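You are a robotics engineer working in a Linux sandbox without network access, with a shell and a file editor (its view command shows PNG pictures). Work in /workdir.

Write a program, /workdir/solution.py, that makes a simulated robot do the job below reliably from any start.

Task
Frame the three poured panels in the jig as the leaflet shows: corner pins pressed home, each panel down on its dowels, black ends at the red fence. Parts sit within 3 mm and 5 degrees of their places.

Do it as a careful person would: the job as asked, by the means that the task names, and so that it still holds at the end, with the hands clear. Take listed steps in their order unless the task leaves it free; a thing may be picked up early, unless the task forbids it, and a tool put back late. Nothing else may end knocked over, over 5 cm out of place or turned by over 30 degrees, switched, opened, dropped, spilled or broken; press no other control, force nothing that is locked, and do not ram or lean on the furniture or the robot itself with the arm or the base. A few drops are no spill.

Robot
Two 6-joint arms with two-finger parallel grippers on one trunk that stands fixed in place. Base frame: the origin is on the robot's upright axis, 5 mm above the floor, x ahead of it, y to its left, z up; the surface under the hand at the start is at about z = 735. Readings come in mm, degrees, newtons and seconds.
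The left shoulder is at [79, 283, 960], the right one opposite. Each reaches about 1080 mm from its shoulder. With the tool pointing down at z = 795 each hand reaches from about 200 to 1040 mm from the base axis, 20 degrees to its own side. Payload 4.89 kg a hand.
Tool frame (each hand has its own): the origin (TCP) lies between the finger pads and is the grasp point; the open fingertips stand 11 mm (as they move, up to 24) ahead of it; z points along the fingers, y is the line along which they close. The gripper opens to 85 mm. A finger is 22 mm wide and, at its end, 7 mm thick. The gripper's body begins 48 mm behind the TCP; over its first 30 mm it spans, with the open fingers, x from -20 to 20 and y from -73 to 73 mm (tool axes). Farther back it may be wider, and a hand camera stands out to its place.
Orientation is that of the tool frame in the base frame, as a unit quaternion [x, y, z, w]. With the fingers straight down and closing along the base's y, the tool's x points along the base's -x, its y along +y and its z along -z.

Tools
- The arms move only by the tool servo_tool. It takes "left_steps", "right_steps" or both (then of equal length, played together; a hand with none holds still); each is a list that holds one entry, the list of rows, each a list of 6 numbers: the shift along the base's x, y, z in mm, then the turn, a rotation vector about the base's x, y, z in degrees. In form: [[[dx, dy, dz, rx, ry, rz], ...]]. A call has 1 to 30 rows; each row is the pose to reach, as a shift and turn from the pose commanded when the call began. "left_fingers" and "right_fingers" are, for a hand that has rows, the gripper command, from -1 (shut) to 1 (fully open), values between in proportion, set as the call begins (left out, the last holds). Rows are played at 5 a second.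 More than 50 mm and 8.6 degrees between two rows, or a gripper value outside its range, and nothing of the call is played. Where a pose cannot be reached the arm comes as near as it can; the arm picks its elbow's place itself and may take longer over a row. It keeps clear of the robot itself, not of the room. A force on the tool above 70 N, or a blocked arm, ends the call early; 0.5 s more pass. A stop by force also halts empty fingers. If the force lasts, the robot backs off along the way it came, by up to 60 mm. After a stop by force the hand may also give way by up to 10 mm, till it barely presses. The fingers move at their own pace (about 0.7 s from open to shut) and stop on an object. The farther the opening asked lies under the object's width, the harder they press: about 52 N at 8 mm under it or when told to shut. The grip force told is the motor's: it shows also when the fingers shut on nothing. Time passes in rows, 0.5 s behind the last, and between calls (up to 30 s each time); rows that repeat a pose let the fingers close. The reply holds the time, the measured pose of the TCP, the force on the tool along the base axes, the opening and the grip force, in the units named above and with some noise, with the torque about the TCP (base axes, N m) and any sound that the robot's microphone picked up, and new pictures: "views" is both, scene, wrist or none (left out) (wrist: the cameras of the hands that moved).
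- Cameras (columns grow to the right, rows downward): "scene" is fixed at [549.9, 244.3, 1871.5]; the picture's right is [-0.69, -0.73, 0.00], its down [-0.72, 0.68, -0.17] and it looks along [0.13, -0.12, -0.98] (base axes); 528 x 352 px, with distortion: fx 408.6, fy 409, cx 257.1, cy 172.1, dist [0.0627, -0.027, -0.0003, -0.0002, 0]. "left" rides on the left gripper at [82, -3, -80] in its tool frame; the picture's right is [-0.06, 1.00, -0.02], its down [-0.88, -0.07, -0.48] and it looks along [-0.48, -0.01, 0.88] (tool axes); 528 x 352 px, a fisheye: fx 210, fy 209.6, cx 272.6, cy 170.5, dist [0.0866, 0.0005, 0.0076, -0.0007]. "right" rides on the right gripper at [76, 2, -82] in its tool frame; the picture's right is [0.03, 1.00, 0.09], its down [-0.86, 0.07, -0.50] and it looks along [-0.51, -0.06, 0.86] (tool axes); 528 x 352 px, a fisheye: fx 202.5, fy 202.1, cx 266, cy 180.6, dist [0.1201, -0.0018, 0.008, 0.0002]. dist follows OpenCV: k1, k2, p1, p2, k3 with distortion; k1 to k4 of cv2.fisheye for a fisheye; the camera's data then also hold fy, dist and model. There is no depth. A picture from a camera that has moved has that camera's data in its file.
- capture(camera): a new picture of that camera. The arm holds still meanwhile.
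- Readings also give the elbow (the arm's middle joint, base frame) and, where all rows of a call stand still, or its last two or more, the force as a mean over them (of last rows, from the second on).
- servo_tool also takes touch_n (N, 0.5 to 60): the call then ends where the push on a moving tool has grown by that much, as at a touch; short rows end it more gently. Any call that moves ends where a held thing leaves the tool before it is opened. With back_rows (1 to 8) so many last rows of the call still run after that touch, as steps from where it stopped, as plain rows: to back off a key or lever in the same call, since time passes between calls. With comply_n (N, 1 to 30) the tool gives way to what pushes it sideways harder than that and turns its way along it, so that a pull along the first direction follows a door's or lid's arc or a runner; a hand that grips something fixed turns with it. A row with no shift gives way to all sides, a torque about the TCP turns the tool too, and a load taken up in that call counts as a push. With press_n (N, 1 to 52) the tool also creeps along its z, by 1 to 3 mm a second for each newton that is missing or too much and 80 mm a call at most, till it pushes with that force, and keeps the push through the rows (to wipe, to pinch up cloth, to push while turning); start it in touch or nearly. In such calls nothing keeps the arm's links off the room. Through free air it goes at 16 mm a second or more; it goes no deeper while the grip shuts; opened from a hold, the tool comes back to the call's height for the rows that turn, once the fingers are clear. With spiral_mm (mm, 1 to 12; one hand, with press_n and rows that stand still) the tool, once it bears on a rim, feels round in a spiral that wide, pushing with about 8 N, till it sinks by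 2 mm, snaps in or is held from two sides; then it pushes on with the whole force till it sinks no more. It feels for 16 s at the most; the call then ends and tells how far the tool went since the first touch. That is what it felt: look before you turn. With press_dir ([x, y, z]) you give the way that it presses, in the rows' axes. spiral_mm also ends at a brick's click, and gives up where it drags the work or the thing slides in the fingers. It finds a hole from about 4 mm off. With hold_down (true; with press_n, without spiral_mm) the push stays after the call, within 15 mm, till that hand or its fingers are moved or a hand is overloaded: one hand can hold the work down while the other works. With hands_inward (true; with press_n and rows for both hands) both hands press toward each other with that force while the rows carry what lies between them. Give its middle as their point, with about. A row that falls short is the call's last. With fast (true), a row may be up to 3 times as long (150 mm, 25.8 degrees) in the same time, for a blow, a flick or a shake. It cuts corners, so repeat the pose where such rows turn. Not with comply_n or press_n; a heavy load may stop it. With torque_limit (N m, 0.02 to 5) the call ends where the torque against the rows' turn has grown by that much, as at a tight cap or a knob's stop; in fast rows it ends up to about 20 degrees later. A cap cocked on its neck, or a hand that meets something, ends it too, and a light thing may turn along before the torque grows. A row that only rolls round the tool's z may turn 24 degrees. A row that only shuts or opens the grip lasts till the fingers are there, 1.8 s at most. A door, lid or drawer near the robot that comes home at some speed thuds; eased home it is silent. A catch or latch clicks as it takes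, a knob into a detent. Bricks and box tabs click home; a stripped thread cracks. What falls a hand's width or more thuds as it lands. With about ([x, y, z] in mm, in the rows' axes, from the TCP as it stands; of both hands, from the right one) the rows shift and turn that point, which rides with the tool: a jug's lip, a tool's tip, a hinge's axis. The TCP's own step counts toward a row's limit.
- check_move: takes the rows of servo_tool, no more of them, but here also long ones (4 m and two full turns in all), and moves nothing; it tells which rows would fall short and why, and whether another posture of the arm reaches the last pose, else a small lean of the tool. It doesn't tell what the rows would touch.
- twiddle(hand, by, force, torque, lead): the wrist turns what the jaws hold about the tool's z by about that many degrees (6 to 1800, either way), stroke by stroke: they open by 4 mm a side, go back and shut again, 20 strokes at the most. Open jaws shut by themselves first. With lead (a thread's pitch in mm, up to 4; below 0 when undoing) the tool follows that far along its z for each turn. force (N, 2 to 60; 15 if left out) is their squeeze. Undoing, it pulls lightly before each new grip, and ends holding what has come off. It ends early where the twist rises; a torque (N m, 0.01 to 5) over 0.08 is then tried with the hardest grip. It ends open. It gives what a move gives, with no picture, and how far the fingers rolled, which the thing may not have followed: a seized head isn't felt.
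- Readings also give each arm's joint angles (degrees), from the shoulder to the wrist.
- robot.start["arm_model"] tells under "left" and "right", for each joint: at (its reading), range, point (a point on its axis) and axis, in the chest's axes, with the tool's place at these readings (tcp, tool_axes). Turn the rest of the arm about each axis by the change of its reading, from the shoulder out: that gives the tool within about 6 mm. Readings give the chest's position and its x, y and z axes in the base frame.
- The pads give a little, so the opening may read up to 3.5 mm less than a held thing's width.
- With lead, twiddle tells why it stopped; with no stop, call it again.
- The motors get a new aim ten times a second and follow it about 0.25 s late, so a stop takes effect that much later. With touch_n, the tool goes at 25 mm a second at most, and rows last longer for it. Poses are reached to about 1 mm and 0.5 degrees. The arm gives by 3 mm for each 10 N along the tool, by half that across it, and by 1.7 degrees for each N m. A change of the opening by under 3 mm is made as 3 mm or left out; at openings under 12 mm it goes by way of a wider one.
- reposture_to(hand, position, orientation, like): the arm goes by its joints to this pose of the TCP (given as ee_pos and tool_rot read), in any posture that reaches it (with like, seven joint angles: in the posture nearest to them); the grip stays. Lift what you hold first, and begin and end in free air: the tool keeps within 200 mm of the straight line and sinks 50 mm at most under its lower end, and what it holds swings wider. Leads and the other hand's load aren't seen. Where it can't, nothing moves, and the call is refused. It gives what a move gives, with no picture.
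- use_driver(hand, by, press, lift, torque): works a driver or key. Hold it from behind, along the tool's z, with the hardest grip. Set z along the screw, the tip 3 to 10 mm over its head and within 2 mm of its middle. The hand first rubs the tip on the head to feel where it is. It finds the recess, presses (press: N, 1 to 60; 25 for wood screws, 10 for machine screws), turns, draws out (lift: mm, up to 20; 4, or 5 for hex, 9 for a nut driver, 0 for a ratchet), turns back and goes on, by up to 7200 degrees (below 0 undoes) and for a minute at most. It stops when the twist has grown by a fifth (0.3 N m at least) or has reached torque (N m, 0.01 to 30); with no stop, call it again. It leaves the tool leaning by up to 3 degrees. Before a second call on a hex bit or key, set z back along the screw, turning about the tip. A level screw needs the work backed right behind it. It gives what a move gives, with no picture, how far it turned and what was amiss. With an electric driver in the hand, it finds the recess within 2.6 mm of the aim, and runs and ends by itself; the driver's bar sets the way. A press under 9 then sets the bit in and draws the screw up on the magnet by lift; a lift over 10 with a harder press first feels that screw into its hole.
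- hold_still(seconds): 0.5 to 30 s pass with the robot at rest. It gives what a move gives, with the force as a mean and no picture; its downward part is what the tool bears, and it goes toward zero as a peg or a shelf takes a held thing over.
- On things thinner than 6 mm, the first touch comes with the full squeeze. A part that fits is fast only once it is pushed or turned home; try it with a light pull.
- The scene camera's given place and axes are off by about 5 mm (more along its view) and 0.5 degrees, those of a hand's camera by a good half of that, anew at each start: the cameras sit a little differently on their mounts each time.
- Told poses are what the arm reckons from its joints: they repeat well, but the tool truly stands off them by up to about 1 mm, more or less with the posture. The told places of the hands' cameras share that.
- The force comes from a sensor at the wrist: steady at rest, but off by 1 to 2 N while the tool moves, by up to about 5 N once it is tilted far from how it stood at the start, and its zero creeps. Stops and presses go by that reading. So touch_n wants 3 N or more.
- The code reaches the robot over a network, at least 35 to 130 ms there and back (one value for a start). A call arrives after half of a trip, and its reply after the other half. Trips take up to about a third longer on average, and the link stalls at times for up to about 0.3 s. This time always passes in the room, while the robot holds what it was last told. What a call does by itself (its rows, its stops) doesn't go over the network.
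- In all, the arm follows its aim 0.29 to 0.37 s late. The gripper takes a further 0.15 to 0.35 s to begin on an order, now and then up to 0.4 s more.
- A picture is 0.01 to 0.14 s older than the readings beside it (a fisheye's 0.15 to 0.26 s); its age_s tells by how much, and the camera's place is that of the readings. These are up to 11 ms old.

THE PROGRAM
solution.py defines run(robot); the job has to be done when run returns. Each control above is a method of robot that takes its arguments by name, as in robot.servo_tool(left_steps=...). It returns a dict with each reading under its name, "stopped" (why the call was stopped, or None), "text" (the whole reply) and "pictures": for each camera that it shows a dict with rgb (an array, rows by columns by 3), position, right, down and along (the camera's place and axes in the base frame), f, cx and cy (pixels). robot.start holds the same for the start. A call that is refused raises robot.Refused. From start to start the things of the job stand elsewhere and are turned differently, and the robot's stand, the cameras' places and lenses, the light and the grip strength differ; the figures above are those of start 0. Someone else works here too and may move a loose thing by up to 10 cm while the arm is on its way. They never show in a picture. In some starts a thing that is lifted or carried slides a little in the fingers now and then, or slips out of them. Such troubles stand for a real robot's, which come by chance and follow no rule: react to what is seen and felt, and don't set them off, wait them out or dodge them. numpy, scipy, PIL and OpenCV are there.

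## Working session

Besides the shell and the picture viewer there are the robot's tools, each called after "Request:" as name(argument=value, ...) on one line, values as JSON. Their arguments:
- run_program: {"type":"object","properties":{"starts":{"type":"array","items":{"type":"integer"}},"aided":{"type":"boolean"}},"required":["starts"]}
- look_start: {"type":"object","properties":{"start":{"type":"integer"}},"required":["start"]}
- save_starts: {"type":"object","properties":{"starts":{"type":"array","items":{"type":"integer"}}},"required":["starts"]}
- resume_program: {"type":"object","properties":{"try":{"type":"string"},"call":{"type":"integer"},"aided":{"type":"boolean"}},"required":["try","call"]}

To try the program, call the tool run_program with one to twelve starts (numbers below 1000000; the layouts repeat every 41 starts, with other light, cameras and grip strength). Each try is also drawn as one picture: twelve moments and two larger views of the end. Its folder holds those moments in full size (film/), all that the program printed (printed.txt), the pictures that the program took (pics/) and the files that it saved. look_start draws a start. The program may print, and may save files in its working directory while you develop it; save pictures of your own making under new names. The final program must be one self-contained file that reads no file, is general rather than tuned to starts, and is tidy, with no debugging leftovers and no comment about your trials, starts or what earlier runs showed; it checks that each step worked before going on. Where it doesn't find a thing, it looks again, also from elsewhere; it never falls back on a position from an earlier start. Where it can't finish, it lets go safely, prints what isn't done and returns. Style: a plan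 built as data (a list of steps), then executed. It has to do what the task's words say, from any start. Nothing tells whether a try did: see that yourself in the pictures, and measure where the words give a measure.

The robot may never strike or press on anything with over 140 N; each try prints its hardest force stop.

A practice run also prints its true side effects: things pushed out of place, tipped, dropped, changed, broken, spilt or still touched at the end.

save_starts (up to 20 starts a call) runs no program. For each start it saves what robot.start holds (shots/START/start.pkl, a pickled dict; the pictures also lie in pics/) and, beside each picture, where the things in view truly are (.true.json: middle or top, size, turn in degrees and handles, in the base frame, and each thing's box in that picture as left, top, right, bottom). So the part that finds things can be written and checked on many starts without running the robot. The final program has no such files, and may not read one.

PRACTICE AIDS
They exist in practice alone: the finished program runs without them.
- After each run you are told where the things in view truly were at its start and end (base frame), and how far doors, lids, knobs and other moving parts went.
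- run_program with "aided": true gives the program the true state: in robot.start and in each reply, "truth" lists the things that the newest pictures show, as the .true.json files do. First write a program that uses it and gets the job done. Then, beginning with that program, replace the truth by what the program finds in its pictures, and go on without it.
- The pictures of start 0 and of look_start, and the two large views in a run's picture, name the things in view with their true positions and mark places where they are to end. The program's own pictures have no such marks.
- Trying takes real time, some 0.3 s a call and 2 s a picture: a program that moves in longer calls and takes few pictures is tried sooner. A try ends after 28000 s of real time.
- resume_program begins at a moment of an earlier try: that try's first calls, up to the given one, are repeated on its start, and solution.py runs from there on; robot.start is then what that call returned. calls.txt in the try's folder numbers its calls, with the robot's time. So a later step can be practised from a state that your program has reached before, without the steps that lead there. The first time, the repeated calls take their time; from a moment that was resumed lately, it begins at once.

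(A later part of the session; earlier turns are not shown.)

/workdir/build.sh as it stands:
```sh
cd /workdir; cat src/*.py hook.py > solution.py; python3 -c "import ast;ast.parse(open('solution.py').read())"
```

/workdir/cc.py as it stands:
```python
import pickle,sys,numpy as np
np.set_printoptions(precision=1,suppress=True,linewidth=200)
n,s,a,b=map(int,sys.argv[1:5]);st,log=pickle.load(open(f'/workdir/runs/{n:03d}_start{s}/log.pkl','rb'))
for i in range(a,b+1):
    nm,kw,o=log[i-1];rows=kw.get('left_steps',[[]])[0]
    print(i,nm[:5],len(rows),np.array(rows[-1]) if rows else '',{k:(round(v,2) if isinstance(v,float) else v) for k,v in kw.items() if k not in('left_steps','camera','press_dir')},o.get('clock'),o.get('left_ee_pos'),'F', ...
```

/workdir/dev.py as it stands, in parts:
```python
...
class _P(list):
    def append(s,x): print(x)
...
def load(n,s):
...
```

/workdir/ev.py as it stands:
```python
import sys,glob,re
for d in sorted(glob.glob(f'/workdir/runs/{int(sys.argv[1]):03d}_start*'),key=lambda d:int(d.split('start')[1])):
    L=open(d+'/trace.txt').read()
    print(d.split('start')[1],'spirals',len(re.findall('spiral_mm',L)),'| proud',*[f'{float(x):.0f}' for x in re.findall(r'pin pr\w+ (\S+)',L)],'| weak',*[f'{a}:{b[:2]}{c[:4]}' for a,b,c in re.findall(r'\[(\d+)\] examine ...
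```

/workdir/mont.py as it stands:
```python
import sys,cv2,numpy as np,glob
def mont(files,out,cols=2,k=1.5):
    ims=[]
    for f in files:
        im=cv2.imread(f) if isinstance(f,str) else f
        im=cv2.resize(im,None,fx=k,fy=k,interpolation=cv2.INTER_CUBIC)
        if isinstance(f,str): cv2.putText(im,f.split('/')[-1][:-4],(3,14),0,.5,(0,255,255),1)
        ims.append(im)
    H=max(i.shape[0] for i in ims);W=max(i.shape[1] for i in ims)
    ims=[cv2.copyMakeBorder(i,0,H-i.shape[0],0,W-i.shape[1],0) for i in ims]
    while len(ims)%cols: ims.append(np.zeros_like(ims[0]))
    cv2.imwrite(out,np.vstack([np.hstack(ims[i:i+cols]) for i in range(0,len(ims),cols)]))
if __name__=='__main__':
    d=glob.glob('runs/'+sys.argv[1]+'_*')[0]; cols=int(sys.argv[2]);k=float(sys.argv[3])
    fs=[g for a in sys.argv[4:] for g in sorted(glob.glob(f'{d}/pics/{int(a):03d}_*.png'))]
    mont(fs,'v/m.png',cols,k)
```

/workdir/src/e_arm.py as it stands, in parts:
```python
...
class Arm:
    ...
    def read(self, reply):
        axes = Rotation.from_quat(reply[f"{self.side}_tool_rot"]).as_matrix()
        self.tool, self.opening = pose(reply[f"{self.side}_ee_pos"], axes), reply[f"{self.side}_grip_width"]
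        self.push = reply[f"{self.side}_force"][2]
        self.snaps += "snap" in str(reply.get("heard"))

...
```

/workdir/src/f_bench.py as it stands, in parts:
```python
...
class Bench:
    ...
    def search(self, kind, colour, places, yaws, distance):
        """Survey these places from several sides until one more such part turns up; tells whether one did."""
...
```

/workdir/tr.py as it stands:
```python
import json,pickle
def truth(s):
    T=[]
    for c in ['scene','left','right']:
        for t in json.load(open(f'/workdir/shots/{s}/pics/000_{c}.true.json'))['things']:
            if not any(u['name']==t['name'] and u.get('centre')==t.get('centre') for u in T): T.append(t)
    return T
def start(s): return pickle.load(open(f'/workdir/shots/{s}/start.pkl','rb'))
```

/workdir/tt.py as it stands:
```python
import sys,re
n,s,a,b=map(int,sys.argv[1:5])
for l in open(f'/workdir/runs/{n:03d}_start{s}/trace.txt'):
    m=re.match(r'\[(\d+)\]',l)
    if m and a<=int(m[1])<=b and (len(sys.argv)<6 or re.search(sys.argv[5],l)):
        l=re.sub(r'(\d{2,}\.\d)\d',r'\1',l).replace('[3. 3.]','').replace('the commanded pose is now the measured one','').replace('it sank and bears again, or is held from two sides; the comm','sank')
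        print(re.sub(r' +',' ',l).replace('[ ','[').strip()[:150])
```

```bash
cd /workdir && cat dev.py ed.py pp.py; nproc; df -h . | tail -1; du -sh runs
```

```text
import glob,pickle,sys,time
for _f in sorted(glob.glob('/workdir/src/[a-z]_*.py')): exec(compile(open(_f).read(),_f,'exec'))
from mont import mont
import tr
np.set_printoptions(precision=2,suppress=True,linewidth=200)
def desc(T): return np.r_[T[:3,3],turn_of(T)]
def start_views(s):
    st=tr.start(s);V={}
    for c in('scene','left','right'):
        tool=None if c=='scene' else pose(st[c+'_ee_pos'],Rotation.from_quat(st[c+'_tool_rot']).as_matrix())
        V[c]=View(st['pictures'][c],tool)
    return V

exec(open('/workdir/hook.py').read())
class _P(list):
    def append(s,x): print(x)
TRACE=_P()
def load(n,s):
    d=f'/workdir/runs/{int(n):03d}_start{s}';st,log=pickle.load(open(d+'/log.pkl','rb'))
    files=sorted(glob.glob(d+'/pics/*.png'),key=lambda f:int(f.split('/')[-1].split('_')[0]));files=[f for f in files if not f.split('/')[-1].startswith('000')]
    k=0
    for _,_,o in log:
        for c,p in o['pictures'].items():
            if k<len(files): p['rgb']=cv2.imread(files[k])[...,::-1].copy();p['file']=files[k]
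            k+=1
    if k!=len(files): print('PICS',k,len(files))
    return st,log
class End(Exception): pass
class Replay:
    Refused=KeyError
    def __init__(s,n,start,upto=10**9): s.start,s.log=load(n,start);s.i=0;s.upto=upto;LOG.clear()
    def __getattr__(s,name):
        def call(**kw):
            if s.i>=min(len(s.log),s.upto) or s.log[s.i][0]!=name: raise End(s.i)
            s.i+=1;LOG.append(0);return s.log[s.i-1][2]
        return call
def cal(n,s):
    r=raw(n,s,'calibrated');r=[x for x in r if x[0]<40]
    return r[-1][2:5] if r else (None,1,np.eye(4))
def views(n,s):
    st,log=load(n,s);C=raw(n,s,'calibrated');V={};o0=st
    for i,(name,kw,o) in enumerate(log):
        if 'left_ee_pos' in o: o0=o
        for c in ('left','right'):
          if c in o['pictures'] and 'rgb' in o['pictures'][c]:
            ME=([np.eye(4)]+[r[4] for r in C if r[0]<=i+1])[-1]
            v=V[i+1]=View(o['pictures'][c],pose(o0[c+'_ee_pos'],Rotation.from_quat(o0[c+'_tool_rot']).as_matrix()),o0[c+'_grip_width'],ME);v.truth=o.get('truth');v.raw=o['pictures'][c]['rgb'][...,::-1].copy()
    return V
def bgr(x): return np.uint8(np.clip(x,0,255))[...,::-1].copy()
def true_pose(t,sc):
    n=t['name'];c=np.array(t['centre'])
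    if 'corner' in n: return c
    return flat_pose(c-UP*9*sc,t['yaw']+(90 if 'poured' in n else 0))
def raw(n,s,key=None): return [r for r in pickle.load(open(f'/workdir/runs/{n:03d}_start{s}/raw.pkl','rb')) if key in(None,r[1])]
def runs(*ns): return [(n,int(d.split('start')[1].split('/')[0])) for n in ns for d in sorted(glob.glob(f'/workdir/runs/{n:03d}_start*/raw.pkl'))]
NAME={'long bar':'long','short bar':'short','panel':'poured','pin':'corner','jig':'jig'}
def nearest(v,kind,p): return min([t for t in v.truth if NAME[kind] in t['name']],key=lambda t:np.linalg.norm(t['centre']-p),default=None)
def shape_of(kind,sc): return PinShape(sc) if kind=='pin' else Shape(**KIT[kind],scale=sc)
def sub(f,a,b):
    f='/workdir/src/'+f;s=open(f).read()
    assert s.count(a)==1,(f,s.count(a),a[:60]);open(f,'w').write(s.replace(a,b))
def between(f,a,b,new):
    f='/workdir/src/'+f;s=open(f).read()
    assert s.count(a)==1,(f,s.count(a),a[:60]);i=s.index(a);j=s.index(b,i+1) if b else len(s)
    open(f,'w').write(s[:i]+new+s[j:])
from dev import *
n,s=map(int,sys.argv[1:3]);V=views(n,s);ims=[]
for k in map(int,sys.argv[3:]):
    k=max(j for j in V if j<=k);im=V[k].raw[10:300,90:440].copy();cv2.putText(im,str(k),(3,15),0,0.5,(0,255,255));ims.append(im)
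while len(ims)>4 and len(ims)%4: ims.append(ims[0]*0)
cv2.imwrite('o.png',np.vstack([np.hstack(ims[i:i+4]) for i in range(0,len(ims),4)]))
2
/dev/vda        252G  2.3G   79G   3% /
698M	runs
```

```bash
cd /workdir && cat > ok.py <<'E'
"""truth-based verdict for aided runs"""
import pickle,sys,glob,re,numpy as np
for d in sorted(glob.glob(f'/workdir/runs/{int(sys.argv[1]):03d}_start*'),key=lambda d:int(d.split('start')[1])):
    try: st,log=pickle.load(open(d+'/log.pkl','rb'))
    except Exception as e: print(d,e);continue
    T=[o['truth'] for _,_,o in log if o.get('truth')][-1];clock=[o['clock'] for _,_,o in log if o.get('clock')][-1]
    J=next((t for t in T if 'jig' in t['name']),None)
    if not J: print(d,'no jig');continue
    sc=J['size'][0]/298;bad=[];n=0;worst=0;order=[]
    W={'long':[(0,-76.2,21.3,0),(0,76.2,21.3,180)],'short':[(x,0,21.3,y) for x in(-124,124) for y in (90,270)],'poured':[(x,0,28.3,0) for x in(-70,0,70)],'corner':[(x,y,26.3,None) for x in(-124,124) for y in(-91,91)]}
    for t in T:
        for k,w in W.items():
            if k in t['name']:
                dd=np.subtract(t['centre'],J['centre']);z=complex(*dd[:2])*np.exp(-1j*np.radians(J['yaw']));p=np.array([z.real,z.imag,t['centre'][2]-J['foot_top_z'][0]])
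                if abs(z)>200: continue
                e=min((np.linalg.norm(p-np.array(q[:3])*sc)+99*(q[3] is not None and abs((t['yaw']-J['yaw']-q[3]+180)%360-180)>4)) for q in w);n+=1;worst=max(worst,e)
                if k=='poured': order.append((p[0],t['name'].split()[0]))
                if e>2.6 or t['tilt']>3: bad.append((t['name'],p.round(0).tolist(),t['tilt']))
    P=open(d+'/printed.txt').read().strip().split('\n')
    print(d.split('start')[1],'OK ' if n==11 and not bad else 'BAD',n,f'worst {worst:.1f} t {clock:.0f} calls {len(log)}',*[c for _,c in sorted(order)],bad or '',P[-1][:60] if not P[-1].startswith('Done') else '')
E
python3 ok.py 17; sh build.sh
```

```text
19 OK  11 worst 1.9 t 680 calls 439 pink purple teal  
20 OK  11 worst 1.5 t 814 calls 539 teal pink purple  
22 OK  11 worst 1.7 t 720 calls 459 pink purple teal  
27 OK  11 worst 1.0 t 968 calls 593 teal pink purple  
```

Request:
run_program(starts=[208,250,294,338,380,422,465,507,549,591,633,679], aided=true)

```text
start 208: the program ran to its end; ended at 64 s after 45 calls; force stops 0; side effects: none; picture: runs/018_start208/film.png
truly, at the start (base frame, mm): framing jig middle [749.0, 21.0, 759.0], turned -130.0 degrees; long frame bar middle [933.0, 256.0, 764.0], turned 139.0 degrees; short frame bar middle [1030.0, 351.0, 764.0], turned 146.0 degrees; long frame bar middle [869.0, 200.0, 764.0], turned 139.0 degrees; short frame bar middle [979.0, 300.0, 764.0], turned 133.0 degrees; purple poured panel middle [606.0, -162.0, 765.0], turned 57.0 degrees; pink poured panel middle [582.0, -255.0, 765.0], turned -132.0 degrees; teal poured panel middle [511.0, -321.0, 765.0], turned 68.0 degrees; corner pin middle [495.0, -110.0, 762.0], turned 158.0 degrees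; corner pin middle [403.0, -118.0, 762.0], turned -144.0 degrees; corner pin middle [464.0, -198.0, 762.0], turned -85.0 degrees; corner pin middle [388.0, -286.0, 762.0], turned -145.0 degrees; yellow towel middle [741.0, -467.0, 773.0], its own corners [[692.0, -374.0, 771.0], [673.0, -491.0, 750.0], [827.0, -519.0, 750.0], [738.0, -377.0, 750.0]], 19% lying open; panel board middle [528.0, -222.0, 762.0], turned -125.0 degrees; frame bar board middle [941.0, 276.0, 752.0], turned -132.0 degrees; framing leaflet middle [998.0, -208.0, 874.0], turned -119.0 degrees
truly, at the end (base frame, mm): framing jig middle [749.0, 21.0, 759.0], turned -130.0 degrees; long frame bar middle [933.0, 256.0, 764.0], turned 139.0 degrees; short frame bar middle [1030.0, 351.0, 764.0], turned 146.0 degrees; long frame bar middle [869.0, 200.0, 764.0], turned 139.0 degrees; short frame bar middle [979.0, 300.0, 764.0], turned 133.0 degrees; purple poured panel middle [606.0, -162.0, 765.0], turned 57.0 degrees; pink poured panel middle [582.0, -255.0, 765.0], turned -132.0 degrees; teal poured panel middle [511.0, -321.0, 765.0], turned 68.0 degrees; corner pin middle [495.0, -110.0, 762.0], turned 158.0 degrees; corner pin middle [403.0, -118.0, 762.0], turned -144.0 degrees; corner pin middle [464.0, -198.0, 762.0], turned -85.0 degrees; frame bar board middle [941.0, 276.0, 752.0], turned -132.0 degrees; teal t-shirt middle [1191.0, 111.0, 781.0], its own corners (two of the hem, then the upper outer ends) [[1128.0, 159.0, 750.0], [1188.0, 119.0, 750.0], [1164.0, 5.0, 750.0], [1199.0, 205.0, 750.0]], the middle of its top edge [1239.0, 40.0, 754.0], 20% lying open; hour marker middle [1160.0, 339.0, 765.0], turned 49.0 degrees; hour marker middle [1192.0, 311.0, 765.0], turned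 49.0 degrees; framing leaflet middle [998.0, -208.0, 874.0], turned -119.0 degrees
Setback (measure the jig): the jig could not be measured
Setback (measure the jig): the jig could not be measured
Not done: measure the jig; take stock of the parts; seat the long bar at the fence; seat the far long bar; seat the left short bar; seat the right short bar; seat the near left pin; seat the far left pin; seat the near right pin; seat the far right pin; seat the left panel; seat the middle panel; seat the right panel; check the panels; withdraw the hand

start 250: the program ran to its end; ended at 713 s after 430 calls; force stops 0; side effects: none; picture: runs/018_start250/film.png
truly, at the start (base frame, mm): framing jig middle [746.0, 32.0, 746.0], turned -149.0 degrees; long frame bar middle [926.0, 258.0, 752.0], turned 112.0 degrees; short frame bar middle [1046.0, 315.0, 752.0], turned 120.0 degrees; long frame bar middle [852.0, 221.0, 752.0], turned 117.0 degrees; short frame bar middle [985.0, 315.0, 752.0], turned 119.0 degrees; teal poured panel middle [608.0, -166.0, 752.0], turned 51.0 degrees; purple poured panel middle [528.0, -210.0, 752.0], turned -119.0 degrees; pink poured panel middle [482.0, -303.0, 752.0], turned 55.0 degrees; corner pin middle [520.0, -35.0, 744.0], turned -23.0 degrees; corner pin middle [492.0, 17.0, 744.0], turned 84.0 degrees; corner pin middle [433.0, -196.0, 750.0], turned 58.0 degrees; corner pin middle [366.0, -239.0, 750.0], turned -88.0 degrees; panel board middle [521.0, -216.0, 750.0], turned -127.0 degrees; yellow towel middle [718.0, -433.0, 762.0], its own corners [[672.0, -338.0, 760.0], [648.0, -455.0, 739.0], [802.0, -488.0, 739.0], [718.0, -343.0, 739.0]], 19% lying open; framing leaflet middle [953.0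, -195.0, 878.0], turned -136.0 degrees
truly, at the end (base frame, mm): framing jig middle [748.0, 33.0, 746.0], turned -150.0 degrees; long frame bar middle [785.0, -30.0, 758.0], turned 30.0 degrees; short frame bar middle [645.0, -26.0, 758.0], turned 120.0 degrees; long frame bar middle [712.0, 97.0, 758.0], turned -150.0 degrees; short frame bar middle [851.0, 93.0, 758.0], turned 120.0 degrees; teal poured panel middle [806.0, 67.0, 765.0], turned -150.0 degrees; purple poured panel middle [748.0, 34.0, 765.0], turned -150.0 degrees; pink poured panel middle [691.0, 0.0, 765.0], turned -150.0 degrees; corner pin middle [807.0, 168.0, 763.0], turned 134.0 degrees; corner pin middle [895.0, 17.0, 763.0], turned 165.0 degrees; corner pin middle [602.0, 50.0, 763.0], turned -146.0 degrees; corner pin middle [689.0, -101.0, 763.0], turned 130.0 degrees; framing leaflet middle [953.0, -195.0, 878.0], turned -136.0 degrees; frame bar board middle [940.0, 278.0, 741.0], turned -150.0 degrees
Setback (seat the near right pin): the fingers met something beside the pin
Done: the frame is pinned and the three panels are seated.

start 294: the program ran to its end; ended at 761 s after 486 calls; force stops 0; side effects: none; picture: runs/018_start294/film.png
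truly, at the start (base frame, mm): framing jig middle [708.0, 154.0, 743.0], turned -48.0 degrees; long frame bar middle [915.0, 377.0, 749.0], turned 131.0 degrees; short frame bar middle [1032.0, 437.0, 749.0], turned 136.0 degrees; long frame bar middle [866.0, 314.0, 749.0], turned 136.0 degrees; short frame bar middle [985.0, 423.0, 749.0], turned 135.0 degrees; purple poured panel middle [621.0, -62.0, 749.0], turned -133.0 degrees; pink poured panel middle [581.0, -165.0, 749.0], turned -146.0 degrees; teal poured panel middle [475.0, -242.0, 749.0], turned -156.0 degrees; corner pin middle [555.0, 21.0, 747.0], turned -97.0 degrees; corner pin middle [466.0, 77.0, 741.0], turned -99.0 degrees; corner pin middle [441.0, -49.0, 747.0], turned -171.0 degrees; corner pin middle [304.0, -67.0, 741.0], turned -39.0 degrees; panel board middle [523.0, -106.0, 747.0], turned -136.0 degrees; yellow towel middle [702.0, -357.0, 758.0], its own corners [[656.0, -262.0, 756.0], [633.0, -379.0, 735.0], [786.0, -412.0, 735.0], [702.0, -267.0, 735.0]], 19% lying open; framing leaflet middle [983.0, -129.0, 872.0], turned -129.0 degrees
truly, at the end (base frame, mm): framing jig middle [709.0, 154.0, 743.0], turned -48.0 degrees; long frame bar middle [767.0, 207.0, 756.0], turned 132.0 degrees; short frame bar middle [796.0, 58.0, 756.0], turned 43.0 degrees; long frame bar middle [650.0, 100.0, 756.0], turned -48.0 degrees; short frame bar middle [621.0, 250.0, 756.0], turned 42.0 degrees; purple poured panel middle [659.0, 208.0, 763.0], turned -47.0 degrees; pink poured panel middle [708.0, 154.0, 763.0], turned -48.0 degrees; teal poured panel middle [757.0, 100.0, 763.0], turned -48.0 degrees; corner pin middle [551.0, 185.0, 761.0], turned -146.0 degrees; corner pin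 middle [691.0, 314.0, 761.0], turned -136.0 degrees; corner pin middle [725.0, -6.0, 761.0], turned -111.0 degrees; corner pin middle [866.0, 122.0, 761.0], turned 169.0 degrees; frame bar board middle [932.0, 378.0, 737.0], turned -136.0 degrees; framing leaflet middle [983.0, -129.0, 872.0], turned -129.0 degrees; panel board middle [523.0, -103.0, 747.0], turned -137.0 degrees
Setback (seat the far long bar): the long bar is not down in its seat
Setback (seat the near right pin): the fingers met something beside the pin
Setback (seat the right panel): stopped in row 5 (left hand): the held thing left the tool; the commanded pose is now the measured one
Setback (seat the right panel): stopped in row 16 (left hand): the held thing left the tool; the commanded pose is now the measured one
Done: the frame is pinned and the three panels are seated.

start 338: the program ran to its end; ended at 1297 s after 825 calls; force stops 0; side effects: none; picture: runs/018_start338/film.png
truly, at the start (base frame, mm): framing jig middle [611.0, 447.0, 754.0], turned -112.0 degrees; long frame bar middle [646.0, 763.0, 761.0], turned -179.0 degrees; short frame bar middle [666.0, 908.0, 761.0], turned 175.0 degrees; long frame bar middle [644.0, 694.0, 761.0], turned -177.0 degrees; short frame bar middle [643.0, 836.0, 761.0], turned -170.0 degrees; teal poured panel middle [644.0, 200.0, 760.0], turned -102.0 degrees; pink poured panel middle [687.0, 122.0, 760.0], turned -88.0 degrees; purple poured panel middle [690.0, 34.0, 760.0], turned -93.0 degrees; corner pin middle [521.0, 226.0, 766.0], turned 83.0 degrees; corner pin middle [417.0, 188.0, 751.0], turned -8.0 degrees; corner pin middle [596.0, 154.0, 757.0], turned -21.0 degrees; corner pin middle [529.0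, 27.0, 757.0], turned 169.0 degrees; panel board middle [624.0, 126.0, 757.0], turned -97.0 degrees; frame bar board middle [633.0, 789.0, 749.0], turned -94.0 degrees
truly, at the end (base frame, mm): framing jig middle [618.0, 453.0, 754.0], turned -111.0 degrees; long frame bar middle [686.0, 427.0, 766.0], turned 69.0 degrees; short frame bar middle [575.0, 343.0, 766.0], turned 159.0 degrees; long frame bar middle [551.0, 480.0, 766.0], turned -111.0 degrees; short frame bar middle [662.0, 564.0, 766.0], turned 159.0 degrees; teal poured panel middle [643.0, 516.0, 772.0], turned -111.0 degrees; pink poured panel middle [619.0, 454.0, 772.0], turned -112.0 degrees; purple poured panel middle [559.0, 408.0, 777.0], turned -110.0 degrees; corner pin middle [581.0, 596.0, 770.0], turned -150.0 degrees; corner pin middle [495.0, 375.0, 770.0], turned -21.0 degrees; corner pin middle [743.0, 532.0, 770.0], turned -123.0 degrees; corner pin middle [656.0, 312.0, 770.0], turned -115.0 degrees; frame bar board middle [633.0, 789.0, 749.0], turned -94.0 degrees; teal t-shirt middle [900.0, 812.0, 777.0], its own corners (two of the hem, then the upper outer ends) [[821.0, 813.0, 747.0], [893.0, 817.0, 747.0], [942.0, 711.0, 747.0], [850.0, 892.0, 747.0]], the middle of its top edge [982.0, 785.0, 750.0], 20% lying open; hour marker middle [746.0, 981.0, 760.0], turned 86.0 degrees; quarter marker middle [748.0, 1019.0, 760.0], turned 86.0 degrees
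Setback (seat the near right pin): the pin is not down in its seat
Setback (seat the near right pin): the pin is not down in its seat
Setback (seat the middle panel): stopped in row 5 (left hand): the held thing left the tool; the commanded pose is now the measured one
Setback (seat the right panel): the panel is not down in its seat
Setback (seat the right panel): the panel is not down in its seat
Setback (seat the right panel): the panel is not down in its seat
Setback (seat the right panel): the panel is not down in its seat
Setback (seat the right panel): the panel is not down in its seat
Setback (seat the right panel): the panel is not down in its seat
Setback (seat the right panel): no panel was found
Setback (seat the right panel): no panel was found
Not done: seat the right panel; check the panels; withdraw the hand

start 380: the program ran to its end; ended at 706 s after 450 calls; force stops 0; side effects: none; picture: runs/018_start380/film.png
truly, at the start (base frame, mm): framing jig middle [722.0, 65.0, 750.0], turned -130.0 degrees; long frame bar middle [892.0, 338.0, 756.0], turned 138.0 degrees; short frame bar middle [992.0, 417.0, 756.0], turned 135.0 degrees; long frame bar middle [846.0, 267.0, 756.0], turned 147.0 degrees; short frame bar middle [960.0, 358.0, 756.0], turned 136.0 degrees; teal poured panel middle [492.0, -253.0, 756.0], turned -162.0 degrees; pink poured panel middle [510.0, -144.0, 756.0], turned -132.0 degrees; purple poured panel middle [550.0, -88.0, 756.0], turned 47.0 degrees; corner pin middle [538.0, 29.0, 748.0], turned -136.0 degrees; corner pin middle [460.0, -63.0, 753.0], turned -40.0 degrees; corner pin middle [371.0, -27.0, 747.0], turned 112.0 degrees; corner pin middle [305.0, -155.0, 748.0], turned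 -129.0 degrees; panel board middle [489.0, -124.0, 753.0], turned -133.0 degrees; frame bar board middle [901.0, 347.0, 745.0], turned -132.0 degrees; yellow towel middle [678.0, -386.0, 766.0], its own corners [[633.0, -290.0, 763.0], [608.0, -406.0, 742.0], [761.0, -442.0, 742.0], [679.0, -296.0, 742.0]], 19% lying open; framing leaflet middle [938.0, -173.0, 866.0], turned -148.0 degrees
truly, at the end (base frame, mm): framing jig middle [724.0, 66.0, 750.0], turned -129.0 degrees; long frame bar middle [781.0, 20.0, 761.0], turned 51.0 degrees; short frame bar middle [650.0, -26.0, 761.0], turned -39.0 degrees; long frame bar middle [668.0, 112.0, 761.0], turned -129.0 degrees; short frame bar middle [799.0, 158.0, 761.0], turned -39.0 degrees; teal poured panel middle [766.0, 118.0, 768.0], turned -129.0 degrees; pink poured panel middle [724.0, 66.0, 768.0], turned -129.0 degrees; purple poured panel middle [683.0, 13.0, 768.0], turned -129.0 degrees; corner pin middle [731.0, 213.0, 766.0], turned 75.0 degrees; corner pin middle [867.0, 103.0, 766.0], turned 153.0 degrees; corner pin middle [582.0, 28.0, 766.0], turned -58.0 degrees; corner pin middle [718.0, -81.0, 766.0], turned 115.0 degrees; framing leaflet middle [938.0, -173.0, 866.0], turned -148.0 degrees; frame bar board middle [901.0, 347.0, 745.0], turned -132.0 degrees; teal t-shirt middle [1156.0, 169.0, 773.0], its own corners (two of the hem, then the upper outer ends) [[1096.0, 220.0, 743.0], [1154.0, 177.0, 743.0], [1124.0, 64.0, 742.0], [1169.0, 262.0, 742.0]], the middle of its top edge [1201.0, 95.0, 746.0], 20% lying open; panel board middle [489.0, -124.0, 753.0], turned -133.0 degrees
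Setback (seat the right short bar): the short bar is not square between the fingers
Done: the frame is pinned and the three panels are seated.

start 422: the program ran to its end; ended at 817 s after 539 calls; force stops 0; side effects: none; picture: runs/018_start422/film.png
truly, at the start (base frame, mm): framing jig middle [721.0, 31.0, 743.0], turned -122.0 degrees; long frame bar middle [933.0, 260.0, 749.0], turned -45.0 degrees; short frame bar middle [1028.0, 373.0, 749.0], turned -69.0 degrees; long frame bar middle [880.0, 219.0, 749.0], turned 133.0 degrees; short frame bar middle [985.0, 334.0, 749.0], turned 121.0 degrees; teal poured panel middle [603.0, -155.0, 749.0], turned -120.0 degrees; pink poured panel middle [566.0, -229.0, 749.0], turned -136.0 degrees; purple poured panel middle [526.0, -310.0, 749.0], turned 53.0 degrees; corner pin middle [476.0, 18.0, 740.0], turned -170.0 degrees; corner pin middle [500.0, -126.0, 747.0], turned 81.0 degrees; corner pin middle [405.0, -121.0, 740.0], turned -30.0 degrees; corner pin middle [373.0, -175.0, 742.0], turned -174.0 degrees; yellow towel middle [703.0, -439.0, 759.0], its own corners [[657.0, -345.0, 757.0], [633.0, -461.0, 736.0], [786.0, -494.0, 736.0], [703.0, -349.0, 736.0]], 19% lying open; panel board middle [536.0, -208.0, 747.0], turned -131.0 degrees; framing leaflet middle [938.0, -180.0, 857.0], turned -134.0 degrees
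truly, at the end (base frame, mm): framing jig middle [690.0, 77.0, 743.0], turned -121.0 degrees; long frame bar middle [752.0, 40.0, 755.0], turned 59.0 degrees; short frame bar middle [629.0, -23.0, 755.0], turned -31.0 degrees; long frame bar middle [629.0, 115.0, 755.0], turned -121.0 degrees; short frame bar middle [751.0, 177.0, 755.0], turned -31.0 degrees; teal poured panel middle [724.0, 134.0, 761.0], turned -121.0 degrees; pink poured panel middle [690.0, 78.0, 761.0], turned -121.0 degrees; purple poured panel middle [656.0, 21.0, 761.0], turned -121.0 degrees; corner pin middle [677.0, 222.0, 759.0], turned -168.0 degrees; corner pin middle [825.0, 133.0, 759.0], turned 136.0 degrees; corner pin middle [556.0, 21.0, 759.0], turned 160.0 degrees; corner pin middle [703.0, -68.0, 759.0], turned 92.0 degrees; framing leaflet middle [938.0, -180.0, 857.0], turned -134.0 degrees; frame bar board middle [942.0, 270.0, 738.0], turned -133.0 degrees; panel board middle [536.0, -208.0, 747.0], turned -131.0 degrees
Setback (seat the long bar at the fence): stopped in row 9 (left hand): the held thing left the tool; the commanded pose is now the measured one
Setback (seat the right panel): stopped in row 10 (left hand): the held thing left the tool; the commanded pose is now the measured one
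Done: the frame is pinned and the three panels are seated.

start 465: the program ran to its end; ended at 727 s after 439 calls; force stops 0; side effects: none; picture: runs/018_start465/film.png
truly, at the start (base frame, mm): framing jig middle [735.0, 49.0, 744.0], turned -52.0 degrees; long frame bar middle [964.0, 245.0, 750.0], turned 128.0 degrees; short frame bar middle [1051.0, 329.0, 750.0], turned 128.0 degrees; long frame bar middle [887.0, 213.0, 750.0], turned -50.0 degrees; short frame bar middle [1003.0, 304.0, 750.0], turned 126.0 degrees; purple poured panel middle [476.0, -275.0, 750.0], turned -128.0 degrees; pink poured panel middle [622.0, -162.0, 750.0], turned 48.0 degrees; teal poured panel middle [590.0, -252.0, 750.0], turned -115.0 degrees; corner pin middle [565.0, -49.0, 742.0], turned -166.0 degrees; corner pin middle [476.0, -163.0, 748.0], turned -159.0 degrees; corner pin middle [395.0, -58.0, 742.0], turned -80.0 degrees; corner pin middle [373.0, -107.0, 742.0], turned 58.0 degrees; panel board middle [538.0, -208.0, 748.0], turned -129.0 degrees; yellow towel middle [703.0, -429.0, 760.0], its own corners [[662.0, -332.0, 757.0], [632.0, -447.0, 736.0], [783.0, -489.0, 736.0], [708.0, -339.0, 736.0]], 19% lying open
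truly, at the end (base frame, mm): framing jig middle [737.0, 46.0, 744.0], turned -52.0 degrees; long frame bar middle [795.0, 92.0, 756.0], turned 128.0 degrees; short frame bar middle [811.0, -49.0, 756.0], turned -142.0 degrees; long frame bar middle [678.0, 0.0, 756.0], turned -52.0 degrees; short frame bar middle [663.0, 141.0, 756.0], turned 38.0 degrees; purple poured panel middle [694.0, 100.0, 763.0], turned -52.0 degrees; pink poured panel middle [736.0, 47.0, 763.0], turned -52.0 degrees; teal poured panel middle [778.0, -7.0, 763.0], turned -52.0 degrees; corner pin middle [592.0, 87.0, 761.0], turned -144.0 degrees; corner pin middle [732.0, 196.0, 761.0], turned -165.0 degrees; corner pin middle [741.0, -104.0, 761.0], turned 141.0 degrees; corner pin middle [881.0, 5.0, 761.0], turned 156.0 degrees; framing leaflet middle [1012.0, -178.0, 863.0], turned -140.0 degrees; frame bar board middle [960.0, 273.0, 738.0], turned -142.0 degrees; panel board middle [538.0, -208.0, 748.0], turned -129.0 degrees
Setback (seat the far long bar): stopped in row 11 (left hand): the held thing left the tool; the commanded pose is now the measured one
Done: the frame is pinned and the three panels are seated.

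start 507: the program ran to its end; ended at 808 s after 498 calls; force stops 0; side effects: none; picture: runs/018_start507/film.png
truly, at the start (base frame, mm): framing jig middle [536.0, 369.0, 749.0], turned -96.0 degrees; long frame bar middle [546.0, 659.0, 755.0], turned 176.0 degrees; short frame bar middle [574.0, 814.0, 755.0], turned -177.0 degrees; long frame bar middle [565.0, 575.0, 755.0], turned -174.0 degrees; short frame bar middle [564.0, 751.0, 755.0], turned -5.0 degrees; pink poured panel middle [489.0, 52.0, 755.0], turned 80.0 degrees; purple poured panel middle [505.0, -20.0, 755.0], turned -100.0 degrees; teal poured panel middle [519.0, 127.0, 755.0], turned 67.0 degrees; corner pin middle [401.0, 128.0, 752.0], turned -158.0 degrees; corner pin middle [390.0, 73.0, 752.0], turned -106.0 degrees; corner pin middle [323.0, 12.0, 752.0], turned -98.0 degrees; corner pin middle [403.0, -12.0, 752.0], turned 78.0 degrees; panel board middle [483.0, 67.0, 752.0], turned -100.0 degrees; frame bar board middle [555.0, 677.0, 743.0], turned -95.0 degrees
truly, at the end (base frame, mm): framing jig middle [537.0, 369.0, 749.0], turned -96.0 degrees; long frame bar middle [613.0, 361.0, 761.0], turned 84.0 degrees; short frame bar middle [523.0, 245.0, 761.0], turned 174.0 degrees; long frame bar middle [460.0, 378.0, 761.0], turned -96.0 degrees; short frame bar middle [550.0, 495.0, 761.0], turned -6.0 degrees; pink poured panel middle [545.0, 440.0, 768.0], turned -96.0 degrees; purple poured panel middle [537.0, 370.0, 768.0], turned -96.0 degrees; teal poured panel middle [530.0, 300.0, 768.0], turned -96.0 degrees; corner pin middle [458.0, 504.0, 766.0], turned -42.0 degrees; corner pin middle [642.0, 485.0, 766.0], turned -111.0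 degrees; corner pin middle [615.0, 235.0, 766.0], turned -124.0 degrees; corner pin middle [432.0, 255.0, 766.0], turned -107.0 degrees; framing leaflet middle [806.0, 292.0, 865.0], turned -90.0 degrees; panel board middle [483.0, 67.0, 752.0], turned -100.0 degrees
Setback (seat the long bar at the fence): the long bar is not down in its seat
Setback (seat the long bar at the fence): the long bar is not down in its seat
Done: the frame is pinned and the three panels are seated.

start 549: the program ran to its end; ended at 681 s after 420 calls; force stops 0; side effects: none; picture: runs/018_start549/film.png
truly, at the start (base frame, mm): framing jig middle [427.0, 519.0, 748.0], turned -100.0 degrees; long frame bar middle [405.0, 822.0, 754.0], turned 175.0 degrees; short frame bar middle [398.0, 942.0, 754.0], turned -175.0 degrees; long frame bar middle [422.0, 747.0, 754.0], turned 179.0 degrees; short frame bar middle [379.0, 904.0, 754.0], turned -176.0 degrees; pink poured panel middle [448.0, 185.0, 754.0], turned -73.0 degrees; purple poured panel middle [430.0, 274.0, 754.0], turned -88.0 degrees; teal poured panel middle [500.0, 89.0, 754.0], turned 80.0 degrees; corner pin middle [308.0, 245.0, 752.0], turned -118.0 degrees; corner pin middle [335.0, 205.0, 752.0], turned 16.0 degrees; corner pin middle [321.0, 157.0, 752.0], turned -74.0 degrees; corner pin middle [277.0, 68.0, 752.0], turned -32.0 degrees; panel board middle [405.0, 192.0, 752.0], turned -88.0 degrees; frame bar board middle [391.0, 837.0, 742.0], turned -84.0 degrees; yellow towel middle [737.0, 165.0, 764.0], its own corners [[637.0, 198.0, 761.0], [703.0, 100.0, 741.0], [835.0, 186.0, 741.0], [673.0, 228.0, 741.0]], 19% lying open; quarter marker middle [479.0, 1075.0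, 756.0], turned 93.0 degrees
truly, at the end (base frame, mm): framing jig middle [426.0, 521.0, 748.0], turned -99.0 degrees; long frame bar middle [499.0, 509.0, 760.0], turned 81.0 degrees; short frame bar middle [407.0, 403.0, 760.0], turned 171.0 degrees; long frame bar middle [355.0, 533.0, 760.0], turned -99.0 degrees; short frame bar middle [446.0, 638.0, 760.0], turned 171.0 degrees; pink poured panel middle [438.0, 587.0, 766.0], turned -99.0 degrees; purple poured panel middle [427.0, 521.0, 766.0], turned -99.0 degrees; teal poured panel middle [416.0, 455.0, 766.0], turned -99.0 degrees; corner pin middle [493.0, 390.0, 765.0], turned -87.0 degrees; corner pin middle [360.0, 652.0, 765.0], turned -5.0 degrees; corner pin middle [532.0, 624.0, 765.0], turned -82.0 degrees; corner pin middle [322.0, 418.0, 765.0], turned -54.0 degrees; framing leaflet middle [740.0, 508.0, 874.0], turned -80.0 degrees; frame bar board middle [391.0, 837.0, 742.0], turned -84.0 degrees; panel board middle [394.0, 193.0, 752.0], turned -86.0 degrees
Setback (seat the near right pin): the fingers met something beside the pin
Done: the frame is pinned and the three panels are seated.

start 591: the program ran to its end; ended at 723 s after 438 calls; force stops 0; side effects: frame panel board was pushed out of place; picture: runs/018_start591/film.png
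truly, at the start (base frame, mm): framing jig middle [737.0, 105.0, 747.0], turned -144.0 degrees; long frame bar middle [951.0, 360.0, 753.0], turned 144.0 degrees; short frame bar middle [1075.0, 427.0, 753.0], turned 141.0 degrees; long frame bar middle [905.0, 305.0, 753.0], turned 142.0 degrees; short frame bar middle [1020.0, 399.0, 753.0], turned 149.0 degrees; teal poured panel middle [530.0, -119.0, 753.0], turned 41.0 degrees; pink poured panel middle [604.0, -75.0, 753.0], turned -126.0 degrees; purple poured panel middle [528.0, -242.0, 753.0], turned 66.0 degrees; corner pin middle [532.0, 95.0, 745.0], turned -1.0 degrees; corner pin middle [481.0, 64.0, 744.0], turned -19.0 degrees; corner pin middle [424.0, -12.0, 745.0], turned -66.0 degrees; corner pin middle [423.0, -196.0, 750.0], turned 68.0 degrees; panel board middle [549.0, -147.0, 750.0], turned -119.0 degrees; yellow towel middle [743.0, -365.0, 763.0], its own corners [[697.0, -270.0, 760.0], [674.0, -387.0, 739.0], [827.0, -419.0, 739.0], [743.0, -275.0, 739.0]], 19% lying open; frame bar board middle [974.0, 366.0, 742.0], turned -133.0 degrees
truly, at the end (base frame, mm): framing jig middle [583.0, 19.0, 747.0], turned -120.0 degrees; long frame bar middle [645.0, -17.0, 758.0], turned 60.0 degrees; short frame bar middle [1075.0, 430.0, 753.0], turned 143.0 degrees; long frame bar middle [521.0, 54.0, 758.0], turned -119.0 degrees; short frame bar middle [640.0, 120.0, 758.0], turned -29.0 degrees; teal poured panel middle [471.0, -200.0, 753.0], turned 41.0 degrees; pink poured panel middle [544.0, -155.0, 753.0], turned -126.0 degrees; purple poured panel middle [468.0, -322.0, 753.0], turned 66.0 degrees; corner pin middle [432.0, -7.0, 745.0], turned 40.0 degrees; corner pin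 middle [471.0, 63.0, 745.0], turned -139.0 degrees; corner pin middle [415.0, -16.0, 745.0], turned -156.0 degrees; frame bar board middle [974.0, 366.0, 742.0], turned -133.0 degrees; quarter marker middle [1204.0, 460.0, 755.0], turned 48.0 degrees; hour marker middle [1225.0, 374.0, 753.0], turned 80.0 degrees; hour hand middle [1285.0, 410.0, 757.0], turned 138.0 degrees; quarter marker middle [1291.0, 396.0, 753.0], turned 81.0 degrees
Setback (seat the long bar at the fence): the long bar is not down in its seat
Setback (seat the long bar at the fence): the long bar is not down in its seat
Setback (seat the long bar at the fence): the long bar is not down in its seat
Setback (seat the right short bar): the jig is not where it was
Setback (seat the right short bar): the jig is not where it was
Setback (seat the right short bar): the jig is not where it was
Setback (seat the right short bar): the jig is not where it was
Setback (seat the right short bar): the jig is not where it was
Setback (seat the right short bar): the jig is not where it was
Setback (seat the right short bar): the jig is not where it was
Setback (seat the right short bar): the jig is not where it was
Not done: seat the right short bar; seat the near left pin; seat the far left pin; seat the near right pin; seat the far right pin; seat the left panel; seat the middle panel; seat the right panel; check the panels; withdraw the hand

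start 633: the program ran to its end; ended at 657 s after 402 calls; force stops 0; side effects: none; picture: runs/018_start633/film.png
truly, at the start (base frame, mm): framing jig middle [455.0, 452.0, 746.0], turned -85.0 degrees; long frame bar middle [427.0, 764.0, 751.0], turned 163.0 degrees; short frame bar middle [480.0, 884.0, 751.0], turned 175.0 degrees; long frame bar middle [413.0, 673.0, 751.0], turned -8.0 degrees; short frame bar middle [463.0, 817.0, 751.0], turned -15.0 degrees; purple poured panel middle [486.0, 155.0, 751.0], turned -89.0 degrees; pink poured panel middle [529.0, 225.0, 751.0], turned 90.0 degrees; teal poured panel middle [513.0, 33.0, 751.0], turned -155.0 degrees; corner pin middle [439.0, 268.0, 749.0], turned -75.0 degrees; corner pin middle [300.0, 229.0, 743.0], turned -96.0 degrees; corner pin middle [359.0, 140.0, 749.0], turned -178.0 degrees; corner pin middle [358.0, 92.0, 749.0], turned -5.0 degrees; panel board middle [455.0, 150.0, 749.0], turned -97.0 degrees; yellow towel middle [749.0, 94.0, 761.0], its own corners [[651.0, 133.0, 759.0], [712.0, 31.0, 738.0], [848.0, 109.0, 738.0], [688.0, 161.0, 738.0]], 19% lying open; frame bar board middle [438.0, 773.0, 740.0], turned -95.0 degrees; framing leaflet middle [782.0, 432.0, 877.0], turned -96.0 degrees
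truly, at the end (base frame, mm): framing jig middle [458.0, 452.0, 746.0], turned -82.0 degrees; long frame bar middle [528.0, 462.0, 757.0], turned 98.0 degrees; short frame bar middle [474.0, 337.0, 757.0], turned -172.0 degrees; long frame bar middle [387.0, 443.0, 757.0], turned -82.0 degrees; short frame bar middle [442.0, 567.0, 757.0], turned 8.0 degrees; purple poured panel middle [448.0, 517.0, 763.0], turned -82.0 degrees; pink poured panel middle [458.0, 452.0, 763.0], turned -82.0 degrees; teal poured panel middle [466.0, 387.0, 763.0], turned -82.0 degrees; corner pin middle [358.0, 556.0, 761.0], turned -26.0 degrees; corner pin middle [526.0, 579.0, 761.0], turned 18.0 degrees; corner pin middle [389.0, 326.0, 761.0], turned -50.0 degrees; corner pin middle [558.0, 349.0, 761.0], turned -123.0 degrees; framing leaflet middle [782.0, 432.0, 877.0], turned -96.0 degrees; panel board middle [455.0, 150.0, 749.0], turned -97.0 degrees; frame bar board middle [438.0, 773.0, 740.0], turned -95.0 degrees
Done: the frame is pinned and the three panels are seated.

start 679: the program ran to its end; ended at 747 s after 487 calls; force stops 0; side effects: none; picture: runs/018_start679/film.png
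truly, at the start (base frame, mm): framing jig middle [675.0, -63.0, 747.0], turned -137.0 degrees; long frame bar middle [896.0, 177.0, 754.0], turned 132.0 degrees; short frame bar middle [933.0, 323.0, 754.0], turned -53.0 degrees; long frame bar middle [859.0, 92.0, 754.0], turned 139.0 degrees; short frame bar middle [952.0, 223.0, 754.0], turned -42.0 degrees; purple poured panel middle [453.0, -307.0, 754.0], turned -144.0 degrees; pink poured panel middle [390.0, -368.0, 754.0], turned -160.0 degrees; teal poured panel middle [515.0, -231.0, 754.0], turned -125.0 degrees; corner pin middle [465.0, -130.0, 751.0], turned 13.0 degrees; corner pin middle [401.0, -202.0, 751.0], turned -71.0 degrees; corner pin middle [330.0, -171.0, 751.0], turned 173.0 degrees; corner pin middle [290.0, -303.0, 751.0], turned 88.0 degrees; panel board middle [438.0, -286.0, 751.0], turned -140.0 degrees; yellow towel middle [642.0, -535.0, 762.0], its own corners [[599.0, -439.0, 760.0], [572.0, -555.0, 739.0], [724.0, -593.0, 739.0], [645.0, -446.0, 739.0]], 19% lying open
truly, at the end (base frame, mm): framing jig middle [675.0, -63.0, 747.0], turned -137.0 degrees; long frame bar middle [730.0, -121.0, 760.0], turned 43.0 degrees; short frame bar middle [580.0, -151.0, 760.0], turned 133.0 degrees; long frame bar middle [621.0, -4.0, 760.0], turned -137.0 degrees; short frame bar middle [771.0, 26.0, 760.0], turned 133.0 degrees; purple poured panel middle [729.0, -12.0, 767.0], turned -137.0 degrees; pink poured panel middle [676.0, -63.0, 767.0], turned -137.0 degrees; teal poured panel middle [621.0, -112.0, 767.0], turned -137.0 degrees; corner pin middle [706.0, 96.0, 765.0], turned -164.0 degrees; corner pin middle [645.0, -222.0, 765.0], turned 129.0 degrees; corner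 pin middle [836.0, -44.0, 765.0], turned -22.0 degrees; corner pin middle [514.0, -81.0, 765.0], turned 177.0 degrees; framing leaflet middle [884.0, -304.0, 877.0], turned -130.0 degrees; frame bar board middle [914.0, 173.0, 741.0], turned -130.0 degrees; teal t-shirt middle [1130.0, 11.0, 770.0], its own corners (two of the hem, then the upper outer ends) [[1070.0, 63.0, 739.0], [1128.0, 19.0, 739.0], [1096.0, -94.0, 739.0], [1145.0, 104.0, 739.0]], the middle of its top edge [1174.0, -64.0, 743.0], 20% lying open
Done: the frame is pinned and the three panels are seated.
```

```bash
cd /workdir && python3 ok.py 18; python3 ev.py 18; cat > tb.py <<'E'
"""truth in base frame when changed"""
import pickle,sys,re,numpy as np
n,s,a,b=map(int,sys.argv[1:5]);st,log=pickle.load(open(f'/workdir/runs/{n:03d}_start{s}/log.pkl','rb'));last=None
for i,(nm,kw,o) in enumerate(log,1):
    out=[f"{t['name'][:9]}{[round(c) for c in t['centre']]} y{t.get('yaw'):.0f} t{t.get('tilt')}" for t in o.get('truth') or [] if re.search(sys.argv[5],t['name'])]
    if a<=i<=b and out and out!=last: print(i,*out)
    last=out or last
E
python3 tb.py 18 591 0 440 jig
```

```text
208 BAD 0 worst 0.0 t 64 calls 45  Not done: measure the jig; take stock of the parts; seat the
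250 OK  11 worst 1.1 t 713 calls 430 teal purple pink  
294 OK  11 worst 2.0 t 761 calls 486 purple pink teal  
338 BAD 11 worst 39.4 t 1297 calls 825 teal pink purple [('purple poured panel', [63.0, -39.0, 32.0], 10)] Not done: seat the right panel; check the panels; withdraw t
380 OK  11 worst 1.5 t 706 calls 450 teal pink purple  
422 OK  11 worst 1.3 t 817 calls 539 teal pink purple  
465 OK  11 worst 1.5 t 727 calls 439 purple pink teal  
507 OK  11 worst 1.6 t 808 calls 498 pink purple teal  
549 OK  11 worst 1.9 t 681 calls 420 pink purple teal  
591 BAD 7 worst 217.1 t 723 calls 438 pink [('pink poured panel', [170.0, 53.0, 14.0], 0), ('corner pin', [98.0, -118.0, 6.0], 90), ('corner pin', [18.0, -119.0, 6.0], 90), ('corner pin', [114.0, -128.0, 6.0], 90)] Not done: seat the right short bar; seat the near left pin; 
633 OK  11 worst 1.3 t 657 calls 402 purple pink teal  
679 OK  11 worst 1.5 t 747 calls 487 purple pink teal  
208 spirals 0 | proud | weak | jig 0.482 | insp 0 | SB 28 44 
250 spirals 2 | proud 5 -0 6 -0 5 -0 5 -0 | weak | jig 0.548 | insp 0.74 | SB 246 
294 spirals 1 | proud 5 -1 4 -1 6 -1 6 -1 | weak | jig 0.55 | insp 0.74 | SB 90 271 420 442 
338 spirals 5 | proud 6 -1 6 -1 15 14 4 2 6 -1 6 -1 | weak 482:pa0.54 508:pa0.36 590:pa0.55 616:pa0.36 654:pa0.56 685:pa0.35 | jig 0.224 | insp 0.33 | SB 278 312 441 501 557 583 609 647 678 757 824 
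380 spirals 1 | proud 7 -1 5 0 6 -1 6 -1 | weak | jig 0.632 | insp 0.8 | SB 127 
422 spirals 2 | proud 6 1 7 0 7 1 5 0 | weak 241:pi0.08 | jig 0.096 | insp 0.78 | SB 58 495 
465 spirals 4 | proud 6 -0 6 -0 5 -0 6 -0 | weak | jig 0.616 | insp 0.7 | SB 77 
507 spirals 2 | proud 6 -1 5 -1 5 -1 5 -1 | weak | jig 0.66 | insp 0.69 | SB 65 91 | arms
549 spirals 1 | proud 5 -0 5 -0 4 -1 4 -0 | weak | jig 0.629 | insp 0.75 | SB 244 
591 spirals 1 | proud | weak | jig 0.036 | insp 0.77 | SB 65 91 117 221 251 281 311 341 371 401 431 
633 spirals 1 | proud 5 -0 5 -0 4 -0 5 0 | weak | jig 0.569 | insp 0.82 | SB 
679 spirals 3 | proud 6 0 6 -0 6 -0 6 0 | weak | jig 0.612 | insp 0.76 | SB | arms
1 framing j[737, 105, 747] y-144 t0
188 framing j[736, 105, 747] y-144 t0
189 framing j[736, 106, 747] y-144 t0
210 framing j[584, 19, 747] y-120 t0
300 framing j[583, 19, 747] y-120 t0
```

```bash
cd /workdir && python3 tt.py 18 591 185 225; python3 cc.py 18 591 196 211; python3 tb.py 18 591 190 212 'short|panel board'
```

```text
[186] slid 7.641
[187] press 10 {} [826.8 175.9 789. ] 6.6 snaps 0
[189] press 10 {'spiral_mm': 3} [825.7 178.8 782.9] 4.0 snaps 0 sank
[189] spiralled -0.459
[189] pressed -0.459
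[198] jig [-0.54 -2.4 0. -0.33 0. -0. ] 0.762 454
[198] inspected [0.06 0.11 -0. -0.3 -0.06 -0.43] [0.85, 0.4, 0.85, 0.86, 0.54, 0.47]
[198] STEP seat the right short bar
[204] examined short bar [1074.4 426.6 745.3 141.4 -0.09 -0.2 ] 0.883
[204] pick short bar [31.2 -0. 33.3 180. -30. 180. ] 37.33 True
[208] gripped 20.4 20.55
[212] jig [1.22 5.69 -0. 0.61 0. 0. ] 0.039 334
[215] jig again [222.7 65.3 0.01 152.5 -0.06 -0.07] 0.085 431
[218] jig again [194.2 53.6 0. 114.5 -0.09 -0.01] 0.276 629
[221] jig again [194.5 50.2 -0. 114.1 -0.09 -0.01] 0.143 342
[221] SETBACK the jig is not where it was
196 check 15 [ 41.3  51.5 -34.4 -34.1  22.1  -6.8] {} None None F None M None None   
197 servo 9 [ 41.3  51.5 -34.4 -34.1  22.1  -6.8] {'left_fingers': -0.06} 300.6 [889.4, 240.3, 827.3] F [-0.2, -1.6, 0.1] M [0.24, -0.02, -0.03] 40.0   
198 captu 0  {} None None F None M None None   
199 check 15 [160.5 203.7  28.3  33.2 -36.1  28.4] {} None None F None M None None   
200 servo 13 [160.5 203.7  28.3  33.2 -36.1  28.4] {'left_fingers': -0.06} 304.4 [1050.0, 443.9, 855.5] F [0.5, 1.4, -0.6] M [-0.17, 0.01, -0.13] 40.0   
201 captu 0  {} None None F None M None None   
202 check 15 [-21.   75.  -28.3 -64.7  16.2  40.8] {} None None F None M None None   
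203 servo 16 [-21.   75.  -28.3 -64.7  16.2  40.8] {'left_fingers': -0.06} 308.5 [1029.1, 518.8, 827.6] F [-0.9, -1.7, -0.6] M [0.14, -0.11, 0.1] 40.0   
204 captu 0  {} None None F None M None None   
205 check 15 [ 21.  -72.9 -32.6  -1.7  10.3  30.1] {} None None F None M None None   
206 servo 10 [ 21.  -72.9 -32.6  -1.7  10.3  30.1] {'left_fingers': -0.3} 312.0 [1050.3, 446.4, 794.7] F [-0.6, -0.2, 0.1] M [0.03, -0.03, -0.03] 30.0   
207 servo 7 [ -0.1  -0.2 -16.    0.   -0.    0. ] {'touch_n': 3.5} 314.1 [1050.2, 446.2, 778.8] F [-0.7, -0.5, -0.1] M [0.07, -0.04, 0.02] 30.0   
208 servo 1 [0. 0. 0. 0. 0. 0.] {'left_fingers': -1.0} 315.6 [1050.2, 446.2, 778.9] F [-0.7, -0.4, 0.0] M [0.06, -0.09, 0.05] 20.4   
209 check 15 [-390.2 -433.2   19.3   -0.    -0.4  164.5] {} None None F None M None None   
210 servo 30 [-341.4 -379.    48.5   20.6    4.6 -172.5] {} 322.4 [708.3, 66.8, 827.1] F [1.6, 1.2, -0.7] M [-0.14, 0.24, 0.13] 20.4   
211 servo 7 [-48.8 -54.1 -29.2  -0.9  14.  -21.6] {} 324.5 [659.8, 12.4, 800.2] F [0.5, 1.8, 6.0] M [-0.16, 0.21, 0.2] 20.4   
190 short fra[1075, 427, 753] y141 t0 short fra[830, 175, 760] y-54 t1 panel boa[549, -147, 750] y-119 t0
191 short fra[1075, 427, 753] y141 t0 short fra[830, 175, 758] y-54 t0 panel boa[549, -147, 750] y-119 t0
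194 short fra[1075, 427, 753] y141 t0 short fra[830, 175, 758] y-54 t0
208 short fra[1075, 427, 754] y141 t0 short fra[830, 175, 758] y-54 t0
210 short fra[689, 86, 797] y-33 t14 short fra[640, 120, 758] y-30 t0 panel boa[489, -228, 750] y-120 t0
211 short fra[642, 38, 775] y-54 t1 short fra[640, 120, 758] y-30 t0 panel boa[489, -228, 750] y-120 t0
```

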